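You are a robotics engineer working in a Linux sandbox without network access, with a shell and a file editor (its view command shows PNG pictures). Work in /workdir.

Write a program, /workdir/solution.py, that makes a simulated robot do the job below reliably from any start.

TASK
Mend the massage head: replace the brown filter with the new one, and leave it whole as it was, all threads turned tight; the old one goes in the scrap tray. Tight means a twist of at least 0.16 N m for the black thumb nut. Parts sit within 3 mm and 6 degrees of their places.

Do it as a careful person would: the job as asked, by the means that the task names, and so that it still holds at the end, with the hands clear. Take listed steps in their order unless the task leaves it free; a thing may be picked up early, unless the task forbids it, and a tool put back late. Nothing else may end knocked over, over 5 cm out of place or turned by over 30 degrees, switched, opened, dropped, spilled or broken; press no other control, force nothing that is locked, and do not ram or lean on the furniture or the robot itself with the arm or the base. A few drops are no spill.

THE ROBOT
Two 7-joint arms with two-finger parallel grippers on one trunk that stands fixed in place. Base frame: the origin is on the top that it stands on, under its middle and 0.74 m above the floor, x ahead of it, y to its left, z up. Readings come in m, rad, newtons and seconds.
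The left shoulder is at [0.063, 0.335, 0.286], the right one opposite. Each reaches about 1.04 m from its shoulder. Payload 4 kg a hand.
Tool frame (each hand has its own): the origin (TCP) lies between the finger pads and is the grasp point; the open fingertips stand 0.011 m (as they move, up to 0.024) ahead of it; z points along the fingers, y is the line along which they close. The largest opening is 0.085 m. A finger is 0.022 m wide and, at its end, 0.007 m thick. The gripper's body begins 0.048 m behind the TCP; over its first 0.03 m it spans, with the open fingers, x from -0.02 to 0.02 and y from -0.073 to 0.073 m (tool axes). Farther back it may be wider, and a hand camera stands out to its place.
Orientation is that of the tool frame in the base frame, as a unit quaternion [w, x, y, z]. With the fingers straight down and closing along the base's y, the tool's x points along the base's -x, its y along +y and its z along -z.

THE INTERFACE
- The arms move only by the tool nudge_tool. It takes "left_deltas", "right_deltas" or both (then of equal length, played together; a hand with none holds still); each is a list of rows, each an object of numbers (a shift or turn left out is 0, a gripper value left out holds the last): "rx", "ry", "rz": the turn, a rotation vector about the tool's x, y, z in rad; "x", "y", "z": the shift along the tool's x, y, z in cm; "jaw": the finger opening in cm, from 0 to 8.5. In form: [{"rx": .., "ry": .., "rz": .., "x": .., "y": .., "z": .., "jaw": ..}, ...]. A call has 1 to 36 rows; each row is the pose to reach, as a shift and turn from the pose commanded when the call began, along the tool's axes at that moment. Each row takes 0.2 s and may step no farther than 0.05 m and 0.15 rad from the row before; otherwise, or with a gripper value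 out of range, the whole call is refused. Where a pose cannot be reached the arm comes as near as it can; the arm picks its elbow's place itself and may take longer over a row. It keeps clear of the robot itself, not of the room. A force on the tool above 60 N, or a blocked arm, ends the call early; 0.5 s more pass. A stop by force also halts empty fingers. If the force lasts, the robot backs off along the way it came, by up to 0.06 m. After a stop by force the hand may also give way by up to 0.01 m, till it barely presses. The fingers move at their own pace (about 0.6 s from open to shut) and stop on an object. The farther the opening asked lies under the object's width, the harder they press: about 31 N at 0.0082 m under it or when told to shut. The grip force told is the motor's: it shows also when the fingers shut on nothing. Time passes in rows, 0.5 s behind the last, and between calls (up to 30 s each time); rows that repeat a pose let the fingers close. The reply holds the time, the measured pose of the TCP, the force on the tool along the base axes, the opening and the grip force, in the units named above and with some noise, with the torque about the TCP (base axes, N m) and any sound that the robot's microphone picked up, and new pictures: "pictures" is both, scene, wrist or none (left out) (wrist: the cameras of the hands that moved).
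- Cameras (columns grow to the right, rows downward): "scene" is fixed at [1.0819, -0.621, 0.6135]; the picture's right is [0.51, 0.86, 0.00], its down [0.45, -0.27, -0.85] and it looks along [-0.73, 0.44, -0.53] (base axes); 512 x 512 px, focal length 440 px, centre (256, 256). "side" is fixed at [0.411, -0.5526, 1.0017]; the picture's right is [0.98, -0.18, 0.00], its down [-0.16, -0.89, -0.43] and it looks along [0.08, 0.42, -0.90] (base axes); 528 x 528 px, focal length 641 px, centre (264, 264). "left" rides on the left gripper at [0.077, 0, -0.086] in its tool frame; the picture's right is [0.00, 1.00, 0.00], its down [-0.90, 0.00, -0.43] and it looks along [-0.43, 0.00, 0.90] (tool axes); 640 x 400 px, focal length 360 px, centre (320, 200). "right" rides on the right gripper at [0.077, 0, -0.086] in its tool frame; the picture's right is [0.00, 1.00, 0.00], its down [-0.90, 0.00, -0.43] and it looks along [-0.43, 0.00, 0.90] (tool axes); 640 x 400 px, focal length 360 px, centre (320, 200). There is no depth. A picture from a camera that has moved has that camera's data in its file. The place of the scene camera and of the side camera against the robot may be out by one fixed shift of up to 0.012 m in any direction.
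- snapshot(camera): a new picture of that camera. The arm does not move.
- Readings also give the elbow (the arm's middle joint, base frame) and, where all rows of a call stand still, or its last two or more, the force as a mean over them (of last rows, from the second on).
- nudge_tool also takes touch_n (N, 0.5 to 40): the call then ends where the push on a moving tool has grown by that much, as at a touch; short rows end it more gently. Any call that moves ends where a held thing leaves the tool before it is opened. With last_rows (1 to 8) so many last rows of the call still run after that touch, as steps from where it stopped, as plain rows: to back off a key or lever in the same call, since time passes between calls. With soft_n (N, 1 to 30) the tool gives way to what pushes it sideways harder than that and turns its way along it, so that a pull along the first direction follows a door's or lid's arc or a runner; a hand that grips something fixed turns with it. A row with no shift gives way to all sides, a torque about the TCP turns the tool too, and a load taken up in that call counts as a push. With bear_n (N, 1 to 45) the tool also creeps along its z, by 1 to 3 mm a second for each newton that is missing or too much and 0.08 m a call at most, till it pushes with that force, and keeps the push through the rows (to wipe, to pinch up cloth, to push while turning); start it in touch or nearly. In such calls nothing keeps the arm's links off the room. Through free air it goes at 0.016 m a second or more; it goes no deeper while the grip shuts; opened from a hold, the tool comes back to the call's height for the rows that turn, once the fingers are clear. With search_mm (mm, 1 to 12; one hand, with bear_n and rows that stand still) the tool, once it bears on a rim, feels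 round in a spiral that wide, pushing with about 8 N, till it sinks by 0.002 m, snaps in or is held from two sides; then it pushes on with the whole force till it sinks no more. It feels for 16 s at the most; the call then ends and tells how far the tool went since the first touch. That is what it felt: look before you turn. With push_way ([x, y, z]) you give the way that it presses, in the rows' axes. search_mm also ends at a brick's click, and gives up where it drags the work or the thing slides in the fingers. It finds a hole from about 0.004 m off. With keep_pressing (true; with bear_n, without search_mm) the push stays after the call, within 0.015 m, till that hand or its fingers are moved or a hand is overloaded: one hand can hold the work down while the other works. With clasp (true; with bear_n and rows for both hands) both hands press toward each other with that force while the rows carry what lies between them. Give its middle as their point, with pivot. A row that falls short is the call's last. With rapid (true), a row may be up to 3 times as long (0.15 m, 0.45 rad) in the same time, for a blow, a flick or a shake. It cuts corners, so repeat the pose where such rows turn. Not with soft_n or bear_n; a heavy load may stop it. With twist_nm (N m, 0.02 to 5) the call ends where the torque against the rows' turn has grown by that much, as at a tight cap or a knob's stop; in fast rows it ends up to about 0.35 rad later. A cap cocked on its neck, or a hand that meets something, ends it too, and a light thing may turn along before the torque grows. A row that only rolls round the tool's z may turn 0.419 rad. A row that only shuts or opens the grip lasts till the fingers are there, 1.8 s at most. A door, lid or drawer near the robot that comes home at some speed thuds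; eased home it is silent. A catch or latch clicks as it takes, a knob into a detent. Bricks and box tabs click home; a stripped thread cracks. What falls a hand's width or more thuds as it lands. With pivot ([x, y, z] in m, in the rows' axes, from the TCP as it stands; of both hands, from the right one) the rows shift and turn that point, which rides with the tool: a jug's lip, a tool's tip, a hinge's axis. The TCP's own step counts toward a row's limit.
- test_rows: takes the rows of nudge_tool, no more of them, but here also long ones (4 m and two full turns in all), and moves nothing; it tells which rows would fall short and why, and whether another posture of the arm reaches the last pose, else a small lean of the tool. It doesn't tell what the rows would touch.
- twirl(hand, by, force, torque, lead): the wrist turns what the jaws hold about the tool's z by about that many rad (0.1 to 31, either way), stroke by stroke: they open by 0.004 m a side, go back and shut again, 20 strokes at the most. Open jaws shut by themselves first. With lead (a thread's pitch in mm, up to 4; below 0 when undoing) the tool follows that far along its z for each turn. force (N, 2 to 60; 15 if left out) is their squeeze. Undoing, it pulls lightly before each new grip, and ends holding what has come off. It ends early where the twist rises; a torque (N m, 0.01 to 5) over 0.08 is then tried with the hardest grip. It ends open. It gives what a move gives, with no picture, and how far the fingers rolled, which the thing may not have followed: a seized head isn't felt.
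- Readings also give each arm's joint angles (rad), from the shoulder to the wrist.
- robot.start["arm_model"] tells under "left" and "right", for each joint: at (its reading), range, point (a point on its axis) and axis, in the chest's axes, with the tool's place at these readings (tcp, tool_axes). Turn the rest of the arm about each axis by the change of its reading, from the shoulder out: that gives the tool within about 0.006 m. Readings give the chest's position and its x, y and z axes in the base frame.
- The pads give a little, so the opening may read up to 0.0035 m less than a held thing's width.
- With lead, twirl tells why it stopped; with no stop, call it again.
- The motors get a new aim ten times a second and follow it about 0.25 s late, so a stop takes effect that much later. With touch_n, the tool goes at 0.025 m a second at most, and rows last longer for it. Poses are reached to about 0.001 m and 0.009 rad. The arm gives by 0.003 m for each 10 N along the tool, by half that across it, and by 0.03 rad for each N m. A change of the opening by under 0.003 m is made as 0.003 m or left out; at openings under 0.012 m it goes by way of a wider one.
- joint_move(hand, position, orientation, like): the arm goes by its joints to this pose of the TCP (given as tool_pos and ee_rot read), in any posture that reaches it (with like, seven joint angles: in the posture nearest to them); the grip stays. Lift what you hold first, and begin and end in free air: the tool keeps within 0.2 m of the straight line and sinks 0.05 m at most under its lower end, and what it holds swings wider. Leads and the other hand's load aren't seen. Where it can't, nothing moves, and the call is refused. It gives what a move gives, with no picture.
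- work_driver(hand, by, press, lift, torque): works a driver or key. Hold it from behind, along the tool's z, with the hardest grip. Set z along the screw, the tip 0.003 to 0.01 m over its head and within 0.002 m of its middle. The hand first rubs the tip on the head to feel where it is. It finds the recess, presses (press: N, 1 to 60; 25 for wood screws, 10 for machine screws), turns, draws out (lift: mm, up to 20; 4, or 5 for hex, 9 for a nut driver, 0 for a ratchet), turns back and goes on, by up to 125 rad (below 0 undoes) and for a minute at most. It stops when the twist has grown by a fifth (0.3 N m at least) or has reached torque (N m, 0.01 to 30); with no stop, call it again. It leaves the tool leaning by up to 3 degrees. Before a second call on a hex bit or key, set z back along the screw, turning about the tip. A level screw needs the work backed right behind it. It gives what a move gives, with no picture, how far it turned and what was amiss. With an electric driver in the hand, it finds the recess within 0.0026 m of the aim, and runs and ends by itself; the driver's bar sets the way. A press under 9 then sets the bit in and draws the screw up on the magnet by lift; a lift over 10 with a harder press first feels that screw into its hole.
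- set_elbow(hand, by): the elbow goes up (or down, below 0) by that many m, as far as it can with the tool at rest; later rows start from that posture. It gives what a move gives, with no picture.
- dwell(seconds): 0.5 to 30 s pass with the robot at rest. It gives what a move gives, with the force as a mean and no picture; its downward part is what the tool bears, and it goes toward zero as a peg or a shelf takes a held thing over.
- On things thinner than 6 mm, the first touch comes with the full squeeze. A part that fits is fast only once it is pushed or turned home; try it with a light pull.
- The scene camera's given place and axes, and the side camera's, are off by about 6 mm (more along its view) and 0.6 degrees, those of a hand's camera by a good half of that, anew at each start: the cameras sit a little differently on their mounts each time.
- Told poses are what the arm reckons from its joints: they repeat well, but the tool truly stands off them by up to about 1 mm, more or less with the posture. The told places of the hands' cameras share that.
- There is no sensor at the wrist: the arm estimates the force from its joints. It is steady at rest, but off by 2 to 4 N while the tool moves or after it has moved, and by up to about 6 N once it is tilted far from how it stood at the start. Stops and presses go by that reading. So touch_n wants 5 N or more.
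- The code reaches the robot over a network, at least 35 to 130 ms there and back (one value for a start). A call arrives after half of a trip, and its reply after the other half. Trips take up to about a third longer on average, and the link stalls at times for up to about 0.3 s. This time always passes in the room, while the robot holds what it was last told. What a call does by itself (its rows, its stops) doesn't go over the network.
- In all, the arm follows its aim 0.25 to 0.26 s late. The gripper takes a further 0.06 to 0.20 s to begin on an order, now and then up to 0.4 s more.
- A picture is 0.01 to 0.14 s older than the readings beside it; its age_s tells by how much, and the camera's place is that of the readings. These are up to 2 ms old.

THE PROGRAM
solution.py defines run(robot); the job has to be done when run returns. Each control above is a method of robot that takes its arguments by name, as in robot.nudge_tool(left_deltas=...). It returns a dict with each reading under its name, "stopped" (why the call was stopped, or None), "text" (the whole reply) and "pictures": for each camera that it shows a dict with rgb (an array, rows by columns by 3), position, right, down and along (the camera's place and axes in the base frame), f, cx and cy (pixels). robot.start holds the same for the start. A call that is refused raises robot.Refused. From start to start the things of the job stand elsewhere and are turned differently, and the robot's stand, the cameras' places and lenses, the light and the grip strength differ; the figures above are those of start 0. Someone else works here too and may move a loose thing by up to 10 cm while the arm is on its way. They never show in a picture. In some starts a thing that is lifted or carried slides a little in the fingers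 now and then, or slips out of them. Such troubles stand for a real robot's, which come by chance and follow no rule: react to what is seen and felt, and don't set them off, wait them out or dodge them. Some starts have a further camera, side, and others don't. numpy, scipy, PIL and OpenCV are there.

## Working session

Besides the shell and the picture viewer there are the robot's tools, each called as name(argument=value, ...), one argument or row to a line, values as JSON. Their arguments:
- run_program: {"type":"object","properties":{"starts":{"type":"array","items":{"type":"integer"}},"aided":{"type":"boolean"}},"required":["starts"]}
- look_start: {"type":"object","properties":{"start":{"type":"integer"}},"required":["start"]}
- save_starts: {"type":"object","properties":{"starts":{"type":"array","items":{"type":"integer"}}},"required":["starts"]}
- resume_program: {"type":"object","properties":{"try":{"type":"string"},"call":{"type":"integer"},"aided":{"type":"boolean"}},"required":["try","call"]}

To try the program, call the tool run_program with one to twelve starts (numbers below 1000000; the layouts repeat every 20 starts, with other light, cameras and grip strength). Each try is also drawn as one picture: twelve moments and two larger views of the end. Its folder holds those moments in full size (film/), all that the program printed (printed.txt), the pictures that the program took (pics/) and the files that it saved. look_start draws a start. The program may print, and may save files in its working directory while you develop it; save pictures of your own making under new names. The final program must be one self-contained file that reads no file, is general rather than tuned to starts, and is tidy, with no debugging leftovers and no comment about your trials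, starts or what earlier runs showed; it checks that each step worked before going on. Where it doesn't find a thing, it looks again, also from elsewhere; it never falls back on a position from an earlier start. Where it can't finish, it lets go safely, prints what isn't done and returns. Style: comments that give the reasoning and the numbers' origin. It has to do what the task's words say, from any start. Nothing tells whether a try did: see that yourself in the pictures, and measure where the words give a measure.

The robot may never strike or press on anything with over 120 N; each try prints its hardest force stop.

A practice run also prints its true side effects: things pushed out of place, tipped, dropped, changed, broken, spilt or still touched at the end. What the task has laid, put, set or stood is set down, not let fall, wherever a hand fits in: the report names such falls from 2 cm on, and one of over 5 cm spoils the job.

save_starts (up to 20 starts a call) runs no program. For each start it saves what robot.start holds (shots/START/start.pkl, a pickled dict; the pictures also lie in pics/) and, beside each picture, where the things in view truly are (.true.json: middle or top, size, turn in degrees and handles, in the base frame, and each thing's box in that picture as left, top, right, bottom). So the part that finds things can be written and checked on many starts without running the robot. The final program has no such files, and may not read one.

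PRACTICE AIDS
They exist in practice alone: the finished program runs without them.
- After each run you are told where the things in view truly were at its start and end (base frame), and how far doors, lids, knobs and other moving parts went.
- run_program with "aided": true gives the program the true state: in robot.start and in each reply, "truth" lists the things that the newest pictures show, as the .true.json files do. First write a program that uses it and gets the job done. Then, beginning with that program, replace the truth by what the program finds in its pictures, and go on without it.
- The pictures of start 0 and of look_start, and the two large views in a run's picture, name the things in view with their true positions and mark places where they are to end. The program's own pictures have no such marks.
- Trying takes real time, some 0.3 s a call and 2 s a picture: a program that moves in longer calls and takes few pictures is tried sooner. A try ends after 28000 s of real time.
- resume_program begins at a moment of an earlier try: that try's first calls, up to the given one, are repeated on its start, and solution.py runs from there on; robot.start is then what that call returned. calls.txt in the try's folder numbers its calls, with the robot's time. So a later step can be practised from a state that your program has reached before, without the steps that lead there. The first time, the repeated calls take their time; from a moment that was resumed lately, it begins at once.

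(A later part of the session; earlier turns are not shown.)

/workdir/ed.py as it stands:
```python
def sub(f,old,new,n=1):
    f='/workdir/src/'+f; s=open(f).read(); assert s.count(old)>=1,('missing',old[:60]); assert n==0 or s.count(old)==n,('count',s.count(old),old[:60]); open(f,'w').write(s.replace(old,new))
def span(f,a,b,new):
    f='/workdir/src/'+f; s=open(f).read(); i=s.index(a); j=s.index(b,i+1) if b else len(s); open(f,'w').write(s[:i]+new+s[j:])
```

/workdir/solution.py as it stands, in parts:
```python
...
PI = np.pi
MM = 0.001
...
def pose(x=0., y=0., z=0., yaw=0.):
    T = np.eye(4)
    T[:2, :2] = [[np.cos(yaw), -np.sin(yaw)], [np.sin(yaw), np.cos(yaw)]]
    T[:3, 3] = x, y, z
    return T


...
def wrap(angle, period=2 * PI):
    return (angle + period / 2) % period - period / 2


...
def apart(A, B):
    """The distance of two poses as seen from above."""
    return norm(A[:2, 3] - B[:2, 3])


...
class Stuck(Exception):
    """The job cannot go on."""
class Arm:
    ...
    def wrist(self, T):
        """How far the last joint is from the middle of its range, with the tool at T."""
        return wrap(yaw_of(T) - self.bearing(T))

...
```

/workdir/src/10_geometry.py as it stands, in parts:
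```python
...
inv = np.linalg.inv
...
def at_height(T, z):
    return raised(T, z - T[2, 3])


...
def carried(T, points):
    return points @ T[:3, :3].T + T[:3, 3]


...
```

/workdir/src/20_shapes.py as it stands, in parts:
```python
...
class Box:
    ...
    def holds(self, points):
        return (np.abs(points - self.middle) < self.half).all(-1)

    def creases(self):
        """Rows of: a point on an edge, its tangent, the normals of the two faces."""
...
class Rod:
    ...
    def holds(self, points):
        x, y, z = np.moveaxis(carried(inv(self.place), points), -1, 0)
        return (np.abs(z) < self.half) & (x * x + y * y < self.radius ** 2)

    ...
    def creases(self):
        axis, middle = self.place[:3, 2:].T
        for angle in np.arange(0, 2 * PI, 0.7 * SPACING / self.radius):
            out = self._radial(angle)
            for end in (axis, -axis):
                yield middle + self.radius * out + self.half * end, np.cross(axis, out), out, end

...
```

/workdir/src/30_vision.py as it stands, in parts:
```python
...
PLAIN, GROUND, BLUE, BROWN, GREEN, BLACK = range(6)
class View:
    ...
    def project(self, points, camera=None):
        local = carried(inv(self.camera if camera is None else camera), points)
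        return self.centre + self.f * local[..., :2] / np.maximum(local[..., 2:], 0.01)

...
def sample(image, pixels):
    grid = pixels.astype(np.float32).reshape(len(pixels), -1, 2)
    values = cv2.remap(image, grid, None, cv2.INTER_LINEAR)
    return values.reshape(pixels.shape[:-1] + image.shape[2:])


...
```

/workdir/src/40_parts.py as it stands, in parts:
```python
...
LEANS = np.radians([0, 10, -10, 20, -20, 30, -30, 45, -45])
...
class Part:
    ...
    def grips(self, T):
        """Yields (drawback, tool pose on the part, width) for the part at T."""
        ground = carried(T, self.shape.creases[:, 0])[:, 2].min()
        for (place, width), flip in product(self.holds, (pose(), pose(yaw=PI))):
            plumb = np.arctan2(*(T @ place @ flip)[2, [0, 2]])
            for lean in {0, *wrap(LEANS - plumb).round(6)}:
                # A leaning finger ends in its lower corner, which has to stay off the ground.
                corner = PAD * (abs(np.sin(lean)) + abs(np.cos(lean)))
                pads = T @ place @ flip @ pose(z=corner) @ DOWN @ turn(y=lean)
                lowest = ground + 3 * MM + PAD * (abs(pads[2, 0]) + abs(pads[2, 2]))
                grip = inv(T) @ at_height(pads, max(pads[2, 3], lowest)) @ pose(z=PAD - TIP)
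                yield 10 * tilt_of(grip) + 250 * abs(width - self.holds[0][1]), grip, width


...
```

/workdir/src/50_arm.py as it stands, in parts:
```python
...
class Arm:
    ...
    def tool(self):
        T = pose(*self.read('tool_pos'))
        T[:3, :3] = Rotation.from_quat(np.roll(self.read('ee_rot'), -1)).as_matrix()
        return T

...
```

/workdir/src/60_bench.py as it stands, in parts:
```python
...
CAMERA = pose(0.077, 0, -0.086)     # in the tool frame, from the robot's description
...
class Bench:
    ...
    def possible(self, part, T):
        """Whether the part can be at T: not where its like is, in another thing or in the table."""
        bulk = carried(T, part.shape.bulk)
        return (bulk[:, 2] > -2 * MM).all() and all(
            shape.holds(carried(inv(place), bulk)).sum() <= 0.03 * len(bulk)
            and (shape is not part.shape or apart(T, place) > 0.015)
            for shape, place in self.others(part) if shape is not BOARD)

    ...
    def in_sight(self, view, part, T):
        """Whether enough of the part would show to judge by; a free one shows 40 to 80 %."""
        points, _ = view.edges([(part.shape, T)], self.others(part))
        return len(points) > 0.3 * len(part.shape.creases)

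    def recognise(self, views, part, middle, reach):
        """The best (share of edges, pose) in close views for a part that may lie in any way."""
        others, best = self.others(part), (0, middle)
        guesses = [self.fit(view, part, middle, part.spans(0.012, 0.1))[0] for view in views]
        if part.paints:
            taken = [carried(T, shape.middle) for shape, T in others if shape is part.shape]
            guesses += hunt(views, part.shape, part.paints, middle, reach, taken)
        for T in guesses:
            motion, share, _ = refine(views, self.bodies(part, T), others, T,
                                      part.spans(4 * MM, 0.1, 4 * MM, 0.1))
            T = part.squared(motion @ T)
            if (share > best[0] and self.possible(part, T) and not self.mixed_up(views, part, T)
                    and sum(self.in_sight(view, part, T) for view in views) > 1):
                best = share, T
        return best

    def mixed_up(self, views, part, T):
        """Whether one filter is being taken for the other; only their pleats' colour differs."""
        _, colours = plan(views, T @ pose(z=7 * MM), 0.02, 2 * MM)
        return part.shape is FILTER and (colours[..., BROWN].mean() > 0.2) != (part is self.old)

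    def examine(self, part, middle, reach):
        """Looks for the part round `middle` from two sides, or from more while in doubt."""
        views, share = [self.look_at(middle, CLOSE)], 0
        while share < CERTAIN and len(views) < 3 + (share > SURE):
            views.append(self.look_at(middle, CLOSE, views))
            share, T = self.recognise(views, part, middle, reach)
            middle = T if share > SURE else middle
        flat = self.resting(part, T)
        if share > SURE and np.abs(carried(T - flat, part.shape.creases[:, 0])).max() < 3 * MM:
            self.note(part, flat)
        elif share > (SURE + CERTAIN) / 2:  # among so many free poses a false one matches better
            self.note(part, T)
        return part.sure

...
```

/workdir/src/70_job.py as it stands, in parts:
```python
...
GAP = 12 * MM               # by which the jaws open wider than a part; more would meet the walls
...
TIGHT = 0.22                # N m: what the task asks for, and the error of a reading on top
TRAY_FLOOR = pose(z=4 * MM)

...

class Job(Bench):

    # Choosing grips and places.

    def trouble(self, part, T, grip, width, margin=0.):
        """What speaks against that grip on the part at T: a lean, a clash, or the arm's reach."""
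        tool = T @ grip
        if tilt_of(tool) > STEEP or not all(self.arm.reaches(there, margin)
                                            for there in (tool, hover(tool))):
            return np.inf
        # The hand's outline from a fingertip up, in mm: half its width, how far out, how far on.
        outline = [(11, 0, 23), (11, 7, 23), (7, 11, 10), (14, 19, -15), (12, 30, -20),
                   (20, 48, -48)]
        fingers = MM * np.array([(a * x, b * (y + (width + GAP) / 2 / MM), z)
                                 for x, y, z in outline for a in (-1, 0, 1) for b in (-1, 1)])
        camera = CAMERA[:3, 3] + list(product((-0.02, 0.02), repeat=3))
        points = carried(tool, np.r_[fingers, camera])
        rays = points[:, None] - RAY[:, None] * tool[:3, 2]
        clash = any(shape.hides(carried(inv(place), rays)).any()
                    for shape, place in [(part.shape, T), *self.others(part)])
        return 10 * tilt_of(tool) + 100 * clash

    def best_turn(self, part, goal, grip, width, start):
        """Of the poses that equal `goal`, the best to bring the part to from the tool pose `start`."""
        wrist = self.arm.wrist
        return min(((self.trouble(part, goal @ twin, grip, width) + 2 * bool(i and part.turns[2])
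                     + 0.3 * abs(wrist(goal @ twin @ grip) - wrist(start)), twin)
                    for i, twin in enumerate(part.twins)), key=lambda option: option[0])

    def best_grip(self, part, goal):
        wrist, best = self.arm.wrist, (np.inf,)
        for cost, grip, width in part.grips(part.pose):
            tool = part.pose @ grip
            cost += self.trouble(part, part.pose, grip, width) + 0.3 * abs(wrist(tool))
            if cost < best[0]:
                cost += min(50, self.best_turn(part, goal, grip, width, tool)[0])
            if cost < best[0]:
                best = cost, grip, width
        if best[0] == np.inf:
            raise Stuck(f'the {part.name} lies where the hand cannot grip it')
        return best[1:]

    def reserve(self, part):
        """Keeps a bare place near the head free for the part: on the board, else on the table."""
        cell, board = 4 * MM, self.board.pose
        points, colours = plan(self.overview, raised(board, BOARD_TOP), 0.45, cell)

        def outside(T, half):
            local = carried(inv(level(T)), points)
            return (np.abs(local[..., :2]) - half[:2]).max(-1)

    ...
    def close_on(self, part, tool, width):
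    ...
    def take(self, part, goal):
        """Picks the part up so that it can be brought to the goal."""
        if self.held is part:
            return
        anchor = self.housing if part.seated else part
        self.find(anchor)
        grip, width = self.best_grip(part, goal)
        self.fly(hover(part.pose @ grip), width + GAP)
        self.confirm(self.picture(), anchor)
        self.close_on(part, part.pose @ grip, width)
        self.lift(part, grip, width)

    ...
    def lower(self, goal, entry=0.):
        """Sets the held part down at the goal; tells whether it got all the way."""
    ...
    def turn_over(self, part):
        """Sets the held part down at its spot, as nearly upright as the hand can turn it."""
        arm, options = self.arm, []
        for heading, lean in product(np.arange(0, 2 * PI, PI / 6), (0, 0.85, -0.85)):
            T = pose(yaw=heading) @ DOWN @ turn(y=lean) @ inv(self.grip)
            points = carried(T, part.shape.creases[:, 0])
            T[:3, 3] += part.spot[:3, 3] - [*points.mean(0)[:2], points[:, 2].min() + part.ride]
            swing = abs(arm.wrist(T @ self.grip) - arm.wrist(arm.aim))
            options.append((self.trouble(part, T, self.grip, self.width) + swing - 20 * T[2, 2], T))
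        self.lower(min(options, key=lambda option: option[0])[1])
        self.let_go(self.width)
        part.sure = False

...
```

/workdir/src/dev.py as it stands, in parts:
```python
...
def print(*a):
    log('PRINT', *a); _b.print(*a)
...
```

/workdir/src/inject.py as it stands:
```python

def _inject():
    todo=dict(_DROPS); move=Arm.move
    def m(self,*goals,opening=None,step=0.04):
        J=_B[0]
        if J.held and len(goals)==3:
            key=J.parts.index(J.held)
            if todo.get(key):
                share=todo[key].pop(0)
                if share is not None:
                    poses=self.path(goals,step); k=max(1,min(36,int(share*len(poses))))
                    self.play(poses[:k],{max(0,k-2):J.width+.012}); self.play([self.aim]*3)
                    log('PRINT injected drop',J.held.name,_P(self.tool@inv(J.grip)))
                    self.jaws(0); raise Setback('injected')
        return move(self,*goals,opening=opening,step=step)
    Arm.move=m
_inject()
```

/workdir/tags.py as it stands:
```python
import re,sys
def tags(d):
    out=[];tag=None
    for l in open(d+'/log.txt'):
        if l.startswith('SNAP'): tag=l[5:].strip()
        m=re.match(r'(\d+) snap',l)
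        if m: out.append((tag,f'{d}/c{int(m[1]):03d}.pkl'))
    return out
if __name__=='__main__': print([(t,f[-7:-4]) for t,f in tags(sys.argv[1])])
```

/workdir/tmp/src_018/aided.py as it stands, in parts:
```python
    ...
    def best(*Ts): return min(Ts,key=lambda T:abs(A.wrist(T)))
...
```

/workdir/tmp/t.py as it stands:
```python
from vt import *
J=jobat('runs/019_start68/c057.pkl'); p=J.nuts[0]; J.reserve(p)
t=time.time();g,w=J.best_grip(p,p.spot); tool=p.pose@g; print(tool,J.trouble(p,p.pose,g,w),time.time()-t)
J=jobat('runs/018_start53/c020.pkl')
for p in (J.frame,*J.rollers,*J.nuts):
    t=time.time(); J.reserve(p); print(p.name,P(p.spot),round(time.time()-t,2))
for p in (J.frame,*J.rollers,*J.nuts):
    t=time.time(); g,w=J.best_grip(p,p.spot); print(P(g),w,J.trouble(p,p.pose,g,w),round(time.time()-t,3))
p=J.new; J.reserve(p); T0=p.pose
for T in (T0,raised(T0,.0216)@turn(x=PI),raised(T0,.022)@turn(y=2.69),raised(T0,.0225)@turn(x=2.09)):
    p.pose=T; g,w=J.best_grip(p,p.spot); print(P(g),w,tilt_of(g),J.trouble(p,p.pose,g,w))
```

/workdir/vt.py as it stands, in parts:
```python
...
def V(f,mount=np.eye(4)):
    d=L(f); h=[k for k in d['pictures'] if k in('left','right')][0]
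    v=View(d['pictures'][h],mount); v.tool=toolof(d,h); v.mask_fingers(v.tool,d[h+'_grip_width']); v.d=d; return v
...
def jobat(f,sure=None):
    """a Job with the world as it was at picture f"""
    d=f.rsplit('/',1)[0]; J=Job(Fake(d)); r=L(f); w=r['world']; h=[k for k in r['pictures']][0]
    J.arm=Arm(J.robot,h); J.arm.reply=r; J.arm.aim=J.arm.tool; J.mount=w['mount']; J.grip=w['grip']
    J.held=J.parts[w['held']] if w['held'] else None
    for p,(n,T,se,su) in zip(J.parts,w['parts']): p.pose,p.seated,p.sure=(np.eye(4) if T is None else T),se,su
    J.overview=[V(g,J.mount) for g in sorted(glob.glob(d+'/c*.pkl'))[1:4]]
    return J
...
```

```bash
cd /workdir && grep -n "T black\|PRINT\|<< exam\|<< rec" runs/020_start61/log.txt | sed -n '/injected drop/,$p' | cut -c1-110 | head -42; echo;  grep -n "PRINT\|<< exam\|<< rec\|turn_over" runs/020_start68/log.txt | cut -c1-110 | head -24
```

```text
143:PRINT injected drop thumb nut [ 355.2 -274.1  105.3    0.3    0.2]
145:      T black thumb nut (-0.89, -0.564, -0.726) -137.0 86
146:PRINT Setback: injected.
148:      T black thumb nut (-0.97, -0.593, -0.727) -169.0 90
152:      T black thumb nut (-0.969, -0.593, -0.727) -169.0 90
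168:<< recognise 0 [ 355.2 -274.1   38.     0.3    0. ]
175:<< recognise 0.42 [ 445.8 -241.9  100.9   97.2   56.3]
176:<< examine False [ 355.2 -274.1  105.2    0.3    0.2] 1.0
209:<< recognise 0.81 [ 268.9 -225.4   24.2   67.7   74.4]
210:<< examine True [ 268.9 -225.4   24.2   67.7   74.4] 0.27
215:PRINT Setback: the thumb nut is not where it was expected.
234:<< recognise 0.75 [ 266.8 -226.7   21.8   70.2   68.3]
241:<< recognise 0.61 [ 266.7 -226.4   21.8   71.3   69.8]
250:<< recognise 0.63 [ 270.1 -224.5   22.9   70.1   86.4]
251:<< examine False [ 268.9 -225.4   24.2   67.7   74.4] 0.27
268:<< recognise 0.69 [ 261.3 -225.2   14.7   68.1   72.9]
275:<< recognise 0.68 [ 270.2 -224.3   19.7   69.3   89.9]
283:<< recognise 0.68 [ 259.8 -250.6   19.9   69.6   87.7]
284:<< examine True [ 259.8 -250.6   19.9   69.6   87.7] -0.04
289:PRINT Setback: the thumb nut is not where it was expected.
307:<< recognise 0.66 [ 273.6 -238.7   52.3   78.6   73.4]
314:<< recognise 0.6 [ 256.5 -250.8   25.9   70.3   75.5]
322:<< recognise 0.65 [ 269.6 -226.    19.2   70.8   79.6]
323:<< examine False [ 259.8 -250.6   19.9   69.6   87.7] -0.04
376:<< recognise 0.46 [ 526.  -248.9   89.4  100.1   87.7]
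383:<< recognise 0.45 [ 536.5 -246.3  107.1   99.1   87.6]
384:<< examine False [ 259.8 -250.6   19.9   69.6   87.7] -0.04
393:<< recognise 0.31 [ 705.4 -293.1   14.7  -90.1   73.2]
400:<< recognise 0.38 [ 711.  -418.1   84.7   92.3   62.5]
401:<< examine False [ 259.8 -250.6   19.9   69.6   87.7] -0.04
410:<< recognise 0.56 [294.  184.7  84.   83.6  79.5]
417:<< recognise 0.46 [291.4 185.   84.1  83.2  79.8]
418:<< examine False [ 259.8 -250.6   19.9   69.6   87.7] -0.04
427:<< recognise 0.7 [ 256.8 -263.5   28.1 -110.7   67.3]
434:<< recognise 0.53 [ 274.1 -230.3   13.8   72.    73.4]
435:<< examine False [ 259.8 -250.6   19.9   69.6   87.7] -0.04
444:<< recognise 0.37 [ 473.9 -215.8   66.8  -76.7   88.7]
451:<< recognise 0 [ 474.5 -232.    28.     8.1    0. ]
452:<< examine False [ 259.8 -250.6   19.9   69.6   87.7] -0.04
461:<< recognise 0.58 [ 619.8 -179.5   25.4   90.5   64. ]
468:<< recognise 0.39 [ 621.8 -179.8   24.7   90.5   64.1]
469:<< examine False [ 259.8 -250.6   19.9   69.6   87.7] -0.04

144:PRINT injected drop thumb nut [ 325.2 -208.6  104.6   87.4    0.3]
146:PRINT Setback: injected.
165:<< recognise 0.95 [ 314.7 -196.     9.1  158.1    0.8]
166:<< examine True [ 314.7 -196.     8.   158.1    0. ] 1.0
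176:PRINT Setback: the fingers missed the thumb nut.
192:<< recognise 0.97 [ 314.7 -196.     9.   146.2    0.3]
193:<< examine True [ 314.7 -196.     8.   146.2    0. ] 1.0
289:PRINT injected drop thumb nut [ 206.1 -131.1  106.2  114.2    0.3]
291:PRINT Setback: injected.
311:<< recognise 0.95 [ 191.3 -167.1   27.8  124.5    0.7]
312:<< examine True [ 191.3 -167.1   27.8  124.5    0.7] -1.0
327:>> turn_over thumb nut
337:PRINT Setback: the thumb nut had tumbled and needs a new grip.
355:<< recognise 0.95 [ 195.  -147.    27.7  172.9    2.1]
356:<< examine True [ 195.  -147.    27.7  172.9    2.1] -1.0
370:>> turn_over thumb nut
380:PRINT Setback: the thumb nut had tumbled and needs a new grip.
398:<< recognise 0.92 [ 196.  -146.6   27.6  151.1    1.9]
399:<< examine True [ 196.  -146.6   27.6  151.1    1.9] -1.0
413:>> turn_over thumb nut
422:PRINT Setback: the thumb nut had tumbled and needs a new grip.
440:<< recognise 0.93 [ 196.2 -147.    27.1   80.9    0.8]
441:<< examine True [ 196.2 -147.    27.1   80.9    0.8] -1.0
456:>> turn_over thumb nut
```

```bash
cd /workdir && sed -n 167,176p runs/020_start68/log.txt | cut -c1-200; cat > tmp/t2.py <<'E'
from vt import *
import collections
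R=collections.defaultdict(list)
for r in ('018_start53','018_start44','017_start42','016_start45'):
    for f in sorted(glob.glob(f'runs/{r}/c*.pkl'))[8::2]:
        J=jobat(f); v=V(f,J.mount)
        for p in J.parts[3:]:
            if p.sure and p is not J.held and J.in_sight(v,p,p.pose):
                px=v.project(carried(p.pose,p.shape.bulk[p.shape.solids[0].holds(p.shape.bulk)]))
                R[p.name].append((sample(v.colours,px)[:,p.paints[0]]*sample(v.clear,px)).mean())
                if p is J.old: R['old as plain'].append(sample(v.colours,px)[:,PLAIN].mean())
                if p is J.new: R['new as brown'].append(sample(v.colours,px)[:,BROWN].mean())
for k,v in R.items(): print(k,len(v),np.percentile(v,[0,5,25,50,95,100]).round(2))
E
./py tmp/t2.py
```

```text
>> take thumb nut
56 185.2 nudge 12 p [0.3145, -0.1958, 0.1348] F [0.9, 0.6, -0.1] Mz 0.0 w 0.0384 0.0 J [1.16, 0.79, 0.07, 1.23, -0.05, 1.12, -0.18]
57 snap left
   FIT thumb nut [ 314.3 -195.8    8.   158.1    0. ] 0.96 moved [ 0.4 -0.   0.  -0.   0. ] cpu 0.01
58 186.4 nudge 3 p [0.3143, -0.1959, 0.1347] F [1.0, 0.6, -0.2] Mz 0.01 w 0.0384 0.0 J [1.16, 0.79, 0.07, 1.23, -0.05, 1.12, -0.18]
59 191.8 nudge 25 6 p [0.3145, -0.1958, 0.0486] F [0.1, 0.8, 1.8] Mz -0.09 w 0.0388 0.1 J [1.15, 0.91, 0.06, 1.3, -0.05, 0.94, -0.18] stopped in row 24 (left hand): the force on the tool changed by as
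60 192.9 nudge 3 6 p [0.3146, -0.1961, 0.0486] F [0.0, 0.6, 1.5] Mz -0.07 w 0.0388 0.2 J [1.15, 0.91, 0.06, 1.3, -0.05, 0.94, -0.18] stopped in row 3 (left hand): the force on the tool changed by as m
61 193.7 nudge 1 p [0.3137, -0.1962, 0.0488] F [0.7, 0.9, 0.6] Mz -0.11 w 0.0384 0.1 J [1.15, 0.91, 0.06, 1.3, -0.06, 0.93, -0.17]
62 195.2 nudge 5 p [0.3139, -0.1955, 0.1353] F [-0.1, 2.0, -0.4] Mz -0.03 w 0.0384 0.0 J [1.15, 0.79, 0.05, 1.23, -0.04, 1.12, -0.18]
PRINT Setback: the fingers missed the thumb nut.
thumb nut 122 [0.02 0.33 0.6  0.76 0.98 0.99]
frame 46 [0.31 0.43 0.55 0.68 0.95 0.99]
roller 162 [0.   0.25 0.75 0.94 1.   1.  ]
brown filter 39 [0.07 0.14 0.34 0.54 0.76 0.77]
old as plain 39 [0.02 0.04 0.05 0.12 0.71 0.77]
new filter 36 [0.32 0.71 0.78 0.83 0.91 0.93]
new as brown 36 [0.   0.   0.   0.   0.   0.01]
```

```bash
cd /workdir && cat > tmp/t2.py <<'E'
from vt import *
J=jobat('runs/020_start68/c057.pkl'); p=J.nuts[0]; t=J.arm.tool.copy(); t[2,3]=.0486
for q in (J.housing,J.frame):
    x=carried(inv(t)@q.pose,q.shape.creases[:,0])*1000
    x=x[(abs(x[:,0])<26)&(abs(x[:,1])<80)]; x=x[np.argsort(abs(x[:,0]))]
    print(q.name,x[::max(1,len(x)//14)].round().tolist())
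print(J.trouble(p,p.pose,inv(p.pose)@at_height(t,.0375),.026))
E
./py tmp/t2.py
```

```text
massage head [[-12.0, -26.0, -10.0], [-12.0, -26.0, -2.0], [-12.0, -26.0, 6.0], [-12.0, -26.0, 14.0], [-12.0, -26.0, 22.0], [-12.0, -26.0, 30.0], [-12.0, -26.0, 38.0], [-13.0, -27.0, -11.0], [-14.0, -28.0, -11.0], [-16.0, -29.0, -11.0], [-17.0, -19.0, -11.0], [-18.0, -17.0, -11.0], [-19.0, -16.0, -11.0], [-21.0, -33.0, -11.0], [-22.0, -34.0, -11.0], [-24.0, -35.0, -11.0], [-25.0, -8.0, -11.0]]
frame [[-11.0, -26.0, -15.0], [-12.0, -25.0, -11.0], [-13.0, -24.0, -16.0], [-14.0, -28.0, -11.0], [-15.0, -29.0, -16.0], [-15.0, -20.0, -11.0], [-17.0, -30.0, -16.0], [-18.0, -17.0, -11.0], [-19.0, -15.0, -16.0], [-20.0, -14.0, -11.0], [-21.0, -12.0, -16.0], [-22.0, -34.0, -11.0], [-23.0, -35.0, -16.0], [-24.0, -9.0, -11.0], [-25.0, -36.0, -16.0], [-26.0, -6.0, -11.0]]
0.04472027882179093
```

```bash
cd /workdir && cat > tmp/e.py <<'E'
from ed import *
span('60_bench.py','    def mixed_up','    def examine','''    def painted(self, views, part, T):
        """Whether the thing at T has the part's main colour; only that tells the filters apart."""
        bulk = part.shape.bulk[part.shape.solids[0].holds(part.shape.bulk)]
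        shares = np.max([sample(view.colours, view.project(carried(T, bulk))).mean(0)
                         for view in views], 0)
        # Grey walls may hide more than half of it, but nothing brown stands in the way.
        return shares[part.paints[0]] > 0.3 and (part is self.old or shares[BROWN] < 0.15)

''')
sub('60_bench.py','''            if (share > best[0] and self.possible(part, T) and not self.mixed_up(views, part, T)
                    and sum(self.in_sight(view, part, T) for view in views) > 1):
''','''            if (share > best[0] and self.possible(part, T)
                    and sum(self.in_sight(view, part, T) for view in views) > 1
                    and (not part.paints or self.painted(views, part, T))):
''')
span('70_job.py',"        # The hand's outline",'        camera = CAMERA','''        # A finger from its tip up, in mm: half its width, its thickness, how far on from the TCP.
        slabs = [(11, 7, 23), (8, 13, 13), (20, 19, -15), (15, 32, -19), (20, 48, -48)]
        fingers = MM * np.array([(a * x, side * (b * y + (width + GAP) / 2 / MM), z)
                                 for (x, y, z), side in product(slabs, (-1, 1))
                                 for a, b in product((-1, -0.3, 0.3, 1), (0, 0.3, 0.7, 1))])
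''')
sub('40_parts.py','yield 10 * tilt_of','yield 12 * tilt_of')
E
./py tmp/e.py; ./py tmp/t.py | tail -14;  (cat src/[1-7]0_*.py src/dev.py; echo "_DROPS={4:[.8],5:[.8],6:[.7],7:[.15],8:[.6],9:[.8]}"; cat src/inject.py) > solution.py
```

```text
frame [570.7  197.57   8.     0.     0.    36.28] 0.08
roller [263.44 115.9   22.     0.     0.    36.28] 0.1
roller [439.28 254.91  22.     0.     0.    36.28] 0.12
thumb nut [337.68  21.54   8.     0.     0.    36.28] 0.14
thumb nut [333.04 271.2    0.     0.     0.    36.28] 3.02
[  0.   41.   29.5 180.   -0.   -0. ] 0.008 0.0 0.205
[   0.     -0.     15.5   127.28 -127.28   -0.  ] 0.028 0.0 0.051
[   0.      0.     15.5   127.28 -127.28   -0.  ] 0.028 0.0 0.057
[   0.      0.     29.5   127.28 -127.28   -0.  ] 0.026000000000000002 0.0 0.57
[  0.    -0.    29.5  155.88 -90.    -0.  ] 0.026000000000000002 0.0 0.685
[   0.     -0.     34.5   127.28 -127.28   -0.  ] 0.012 0.0 0.0
[ -6.25  -0.    -7.25  46.59   0.   173.87] 0.044 2.6179939999999995 5.235986535897938
[-11.33   0.    -2.     0.    45.87  -0.  ] 0.044 2.340934 3.490660000000002
[  0.    18.05  18.93  69.47 -69.47  69.16] 0.012 1.566401 5.235989999999999
```

run_program(
  starts=[61,68],
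  aided=true,
)

```text
start 61: the program ran to its end; ended at 517 s after 222 calls; force stops 0; side effects: none; picture: runs/021_start61/film.png
truly, at the start (base frame, m): massage head middle [0.473, -0.22, 0.043], turned 8.0 degrees; new filter middle [0.264, -0.237, 0.019], turned 69.0 degrees; green roller middle [0.451, -0.236, 0.055], turned 8.0 degrees; green roller middle [0.498, -0.229, 0.055], turned 8.0 degrees; grey sealing frame middle [0.474, -0.233, 0.069], turned 8.0 degrees; black thumb nut middle [0.405, -0.242, 0.075], turned 8.0 degrees; black thumb nut middle [0.544, -0.223, 0.075], turned 8.0 degrees; brown filter middle [0.474, -0.233, 0.027], turned 8.0 degrees; scrap tray top [0.646, -0.159, 0.012], turned 0.0 degrees; scrap tray middle [0.646, -0.159, 0.019], turned 0.0 degrees; service leaflet middle [0.459, 0.264, 0.133], turned 0.0 degrees; service board middle [0.456, -0.205, 0.004], turned 0.0 degrees
truly, at the end (base frame, m): massage head middle [0.472, -0.219, 0.043], turned 8.0 degrees; new filter middle [0.265, -0.237, 0.019], turned 69.0 degrees; green roller middle [0.451, -0.235, 0.054], turned 8.0 degrees; green roller middle [0.498, -0.228, 0.054], turned 8.0 degrees; grey sealing frame middle [0.474, -0.232, 0.069], turned 8.0 degrees; black thumb nut middle [0.383, -0.162, 0.018], turned 97.0 degrees; black thumb nut middle [0.543, -0.142, 0.021], turned 30.0 degrees; brown filter middle [0.474, -0.231, 0.027], turned 8.0 degrees; scrap tray top [0.646, -0.159, 0.012], turned 1.0 degrees; scrap tray middle [0.646, -0.159, 0.019], turned 1.0 degrees; service board middle [0.456, -0.205, 0.004], turned 1.0 degrees; service leaflet middle [0.459, 0.264, 0.133], turned 0.0 degrees
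Setback: injected.
Setback: the thumb nut had tumbled and needs a new grip.
Setback: the thumb nut had tumbled and needs a new grip.
Setback: the thumb nut had tumbled and needs a new grip.
Setback: the thumb nut had tumbled and needs a new grip.
Setback: the thumb nut had tumbled and needs a new grip.
Setback: the thumb nut had tumbled and needs a new grip.
Setback: the thumb nut had tumbled and needs a new grip.
Stopped: the thumb nut had tumbled and needs a new grip. Not done: unscrew nut 2, take off the frame, take out roller 1, take out roller 2, lay the brown filter in the tray, put in the new filter, put back roller 1, put back roller 2, put back the frame, screw nut 1 on tight, screw nut 2 on tight, check the result.

start 68: the program ran to its end; ended at 708 s after 270 calls; force stops 0; side effects: none; picture: runs/021_start68/film.png
truly, at the start (base frame, m): massage head middle [0.268, -0.091, 0.043], turned 92.0 degrees; new filter middle [0.293, -0.287, 0.019], turned 22.0 degrees; green roller middle [0.282, -0.115, 0.055], turned 92.0 degrees; green roller middle [0.28, -0.067, 0.055], turned 92.0 degrees; grey sealing frame middle [0.281, -0.091, 0.069], turned 92.0 degrees; black thumb nut middle [0.284, -0.161, 0.075], turned 92.0 degrees; black thumb nut middle [0.279, -0.021, 0.075], turned 92.0 degrees; brown filter middle [0.281, -0.091, 0.027], turned 92.0 degrees; scrap tray top [0.225, 0.091, 0.012], turned 87.0 degrees; scrap tray middle [0.225, 0.091, 0.019], turned 87.0 degrees; service board middle [0.261, -0.101, 0.004], turned 87.0 degrees
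truly, at the end (base frame, m): massage head middle [0.268, -0.091, 0.043], turned 92.0 degrees; new filter middle [0.293, -0.287, 0.019], turned 22.0 degrees; green roller middle [0.281, -0.125, 0.052], turned -135.0 degrees; green roller middle [0.28, -0.066, 0.054], turned 92.0 degrees; grey sealing frame middle [0.333, 0.092, 0.017], turned -93.0 degrees; black thumb nut middle [0.196, -0.152, 0.018], turned -92.0 degrees; black thumb nut middle [0.209, -0.255, 0.018], turned -180.0 degrees; brown filter middle [0.281, -0.09, 0.027], turned 92.0 degrees; scrap tray top [0.225, 0.091, 0.012], turned 87.0 degrees; service board middle [0.261, -0.101, 0.004], turned 87.0 degrees; scrap tray middle [0.225, 0.091, 0.019], turned 87.0 degrees
Setback: injected.
Setback: injected.
Setback: injected.
Setback: the fingers missed the roller.
Setback: the fingers missed the roller.
Setback: the fingers missed the roller.
Setback: the fingers missed the roller.
Setback: the fingers missed the roller.
Setback: the fingers missed the roller.
Setback: the fingers missed the roller.
Stopped: the fingers missed the roller. Not done: take out roller 1, take out roller 2, lay the brown filter in the tray, put in the new filter, put back roller 1, put back roller 2, put back the frame, screw nut 1 on tight, screw nut 2 on tight, check the result.
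```

```bash
cd /workdir && sed -n '/injected drop/,$p' runs/021_start61/log.txt | grep -v "FIT\|snap\|>> rec\|>> det" | sed -E 's/ J \[.*\]//; s/ +/ /g' | cut -c1-130 | head -52 | tail -44; echo; sed -n '/injected drop roller/,$p' runs/021_start68/log.txt | grep -v "FIT\|snap\|>> rec\|>> det" | sed -E 's/ J \[.*\]//; s/ +/ /g' | cut -c1-130 | head -24 | tail -12
```

```text
>> examine thumb nut
86 285.3 nudge 6 p [0.5264, -0.0293, 0.1345] F [-2.1, -1.6, 1.0] Mz 0.07 w 0.0853 0.0
 T purple towel (0.847, 0.265, 0.02) None None
88 288.8 nudge 14 p [0.5287, -0.0331, 0.1345] F [-2.4, -0.4, 0.2] Mz -0.03 w 0.0853 0.1
<< recognise 0.96 [525.2 -32.1 20.4 166.5 0.7]
<< examine True [525.2 -32.1 20.4 166.5 0.7] -1.0
>> take thumb nut
90 295.9 nudge 12 p [0.4145, -0.0657, 0.135] F [-2.5, -1.5, 2.8] Mz 0.14 w 0.0374 0.1
92 297.2 nudge 3 p [0.4151, -0.0672, 0.1345] F [-3.4, -1.2, 2.7] Mz 0.01 w 0.0374 0.0
93 298.7 nudge 4 p [0.4979, -0.0423, 0.0477] F [-3.3, -1.0, 3.7] Mz 0.02 w 0.0374 0.1
94 300.9 nudge 8 6 p [0.5177, -0.0365, 0.0273] F [-3.3, -1.0, 3.6] Mz 0.09 w 0.0374 0.0
95 302.0 nudge 1 p [0.5178, -0.0365, 0.0272] F [-3.3, -1.1, 3.6] Mz 0.09 w 0.0263 43.4
 T black thumb nut (0.526, -0.034, 0.01) -170.0 180
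96 303.0 nudge 2 p [0.5176, -0.0363, 0.0333] F [-3.3, -1.6, 1.3] Mz 0.01 w 0.0263 42.6
 T black thumb nut (0.526, -0.034, 0.016) -170.0 180
97 304.1 nudge 3 p [0.518, -0.0366, 0.0474] F [-4.4, -2.7, -0.1] Mz 0.12 w 0.0263 42.5
 T black thumb nut (0.526, -0.034, 0.03) -169.0 180
98 305.7 nudge 5 p [0.5178, -0.0364, 0.1349] F [-3.0, -0.5, 1.7] Mz -0.11 w 0.0263 43.0
 T black thumb nut (0.526, -0.034, 0.118) -169.0 180
>> turn_over thumb nut
>> lower
99 312.3 nudge 27 p [0.4739, -0.0215, 0.1343] F [-2.7, 0.1, 0.4] Mz -0.17 w 0.0263 43.2
 T black thumb nut (0.483, -0.037, 0.127) 178.0 87
100 313.7 nudge 4 p [0.5229, -0.1069, 0.0475] F [-4.7, -1.1, 0.7] Mz 0.27 w 0.0263 43.3
 T black thumb nut (0.532, -0.122, 0.04) 179.0 87
101 315.7 nudge 9 6 p [0.5296, -0.1185, 0.0316] F [-3.6, 0.6, 1.0] Mz 0.18 w 0.0263 43.2 stopped in row 8 (right hand): the force 
 T black thumb nut (0.539, -0.134, 0.024) 178.0 87
<< lower True
102 316.7 nudge 1 p [0.5293, -0.1185, 0.0308] F [-3.8, 0.3, 0.7] Mz 0.27 w 0.0382 0.3
 T black thumb nut (0.542, -0.132, 0.021) 31.0 90
103 319.0 nudge 9 p [0.4706, -0.0159, 0.1349] F [-3.8, -0.5, -0.1] Mz 0.16 w 0.0382 0.1
PRINT Setback: the thumb nut had tumbled and needs a new grip.
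>> unscrew thumb nut
>> park thumb nut
104 321.9 nudge 9 p [0.5117, -0.0804, 0.2216] F [-1.7, -1.7, 1.4] Mz -0.06 w 0.0853 0.0
<< detect [ 541.1 -126.2 8. -0. 0. ]
>> examine thumb nut
106 323.8 nudge 5 p [0.5397, -0.1239, 0.1347] F [-2.1, -1.8, 0.8] Mz 0.05 w 0.0853 0.0
108 327.4 nudge 14 p [0.5433, -0.1249, 0.134] F [-2.2, -0.3, 2.7] Mz -0.12 w 0.0853 0.0
<< recognise 0.9 [ 536.8 -123.2 21. -60.1 89.2]
<< examine True [ 536.8 -123.2 21. -60.1 89.2] -0.01
>> take thumb nut
110 333.2 nudge 13 p [0.5453, -0.1377, 0.1346] F [-2.7, -1.4, 1.5] Mz 0.08 w 0.0374 0.1
112 334.5 nudge 3 p [0.5448, -0.139, 0.1343] F [-1.9, -1.0, 1.7] Mz 0.02 w 0.0374 0.0

>> take roller
159 439.6 nudge 20 p [0.3169, -0.1098, 0.135] F [-1.8, 0.7, -1.0] Mz 0.09 w 0.0396 0.0
161 441.0 nudge 3 p [0.3182, -0.1091, 0.1343] F [-1.3, 0.5, -1.2] Mz 0.04 w 0.0396 0.1
162 445.0 nudge 19 6 p [0.2927, -0.1196, 0.0792] F [-1.5, 1.2, -0.3] Mz 0.01 w 0.0396 0.0 stopped in row 17 (left hand): the force
 T green roller (0.281, -0.125, 0.052) -141.0 96
163 446.3 nudge 4 6 p [0.293, -0.1205, 0.078] F [-1.8, 2.1, 0.4] Mz 0.04 w 0.0396 0.0 stopped in row 3 (left hand): the force on t
 T green roller (0.281, -0.125, 0.052) -140.0 96
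164 447.1 nudge 1 p [0.2928, -0.1199, 0.0782] F [-0.5, 2.4, 0.4] Mz 0.1 w 0.0396 0.1
165 448.4 nudge 4 p [0.3179, -0.1079, 0.1354] F [0.2, 0.6, 0.1] Mz -0.02 w 0.0396 0.2
 T green roller (0.281, -0.125, 0.053) -140.0 96
PRINT Setback: the fingers missed the roller.
>> park roller
```

```bash
cd /workdir && cat > tmp/e.py <<'E'
from ed import *
span('70_job.py','    def best_grip','    def reserve','''    def way_in(self, part, grip, width):
        """(trouble, tool pose) of a grip; where it is cramped, off centre or less deep."""
        options = []
        for z, y in product((0, -5), (0, 4, -4)):
            shifted = grip @ pose(0, y * MM, z * MM)
            cost = self.trouble(part, part.pose, shifted, width) + abs(y) + abs(z)
            options.append((cost, part.pose @ shifted))
            if not CLASH <= cost < np.inf:
                break
        return cheapest(options)

    def best_grip(self, part, goal):
        best = (np.inf,)
        for drawback, grip, width in part.grips(part.pose):
            if drawback < best[0]:
                cost, tool = self.way_in(part, grip, width)
                cost += drawback + 0.3 * abs(self.arm.wrist(tool))
                if cost < best[0]:      # a grip that fails at the goal can be changed on the way
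                    cost += min(CLASH / 2, self.best_turn(part, goal, grip, width, tool)[0])
                best = cheapest([best, (cost, grip, width)])
        if best[0] == np.inf:
            raise Stuck(f'the {part.name} lies where the hand cannot grip it')
        return best[1:]

''')
span('70_job.py','        return min(((self.trouble(part, goal @ twin','    def way_in','''        return cheapest((self.trouble(part, goal @ twin, grip, width) + 2 * bool(i and part.turns[2])
                         + 0.3 * abs(wrist(goal @ twin @ grip) - wrist(start)), twin)
                        for i, twin in enumerate(part.twins))

''')
sub('70_job.py','100 * clash','CLASH * clash')
sub('70_job.py','TRAY_FLOOR = pose','CLASH = 100                 # the cost of a clash, above that of any lean or detour\nTRAY_FLOOR = pose')
sub('70_job.py','class Job(','''def cheapest(options):
    return min(options, key=lambda option: option[0])


class Job(''')
sub('70_job.py','self.close_on(part, part.pose @ grip, width)','self.close_on(part, self.way_in(part, grip, width)[1], width)')
sub('70_job.py','''            options.append((self.trouble(part, T, self.grip, self.width) + swing - 20 * T[2, 2], T))
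        self.lower(min(options, key=lambda option: option[0])[1])
''','''            # For the next grip the hand will need as much room on the opposite side.
            opposite = part.spot @ pose(yaw=PI) @ inv(part.spot) @ T
            now, then = (self.trouble(part, at, self.grip, self.width) for at in (T, opposite))
            options.append((now + min(then, 20) + swing - 60 * T[2, 2], T))
        self.lower(cheapest(options)[1])
''')
sub('40_parts.py','for lean in {0, *wrap(LEANS - plumb).round(6)}:','for lean in sorted({0, *wrap(LEANS - plumb).round(6)}, key=abs):')
E
./py tmp/e.py; ./py tmp/t.py | tail -19;  cat src/[1-7]0_*.py src/dev.py > solution.py
```

```text
[[ 0.6878 -0.2323 -0.6878  0.2775]
 [-0.1643 -0.9726  0.1643 -0.094 ]
 [-0.7071 -0.     -0.7071  0.0808]
 [ 0.      0.      0.      1.    ]] 107.85397947077023 1.180981159210205
frame [570.7  197.57   8.     0.     0.    36.28] 0.07
roller [263.44 115.9   22.     0.     0.    36.28] 0.1
roller [439.28 254.91  22.     0.     0.    36.28] 0.08
thumb nut [337.68  21.54   8.     0.     0.    36.28] 0.08
thumb nut [333.04 271.2    0.     0.     0.    36.28] 2.7
[  0.   41.   29.5 180.   -0.   -0. ] 0.008 0.0 0.05
[   0.     -0.     15.5   127.28 -127.28   -0.  ] 0.028 0.0 0.018
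[   0.      0.     15.5   127.28 -127.28   -0.  ] 0.028 0.0 0.025
[   0.      0.     29.5   127.28 -127.28   -0.  ] 0.026000000000000002 0.0 0.258
[  0.    -0.    29.5  155.88 -90.    -0.  ] 0.026000000000000002 0.0 0.237
[   0.     -0.     34.5   127.28 -127.28   -0.  ] 0.012 0.0 0.0
[ -6.25  -0.    -7.25  46.59   0.   173.87] 0.044 2.6179939999999995 5.235986535897938
[-11.33   0.    -2.     0.    45.87  -0.  ] 0.044 2.340934 3.490660000000002
[  0.    18.05  18.93  69.47 -69.47  69.16] 0.012 1.566401 5.235989999999999
```

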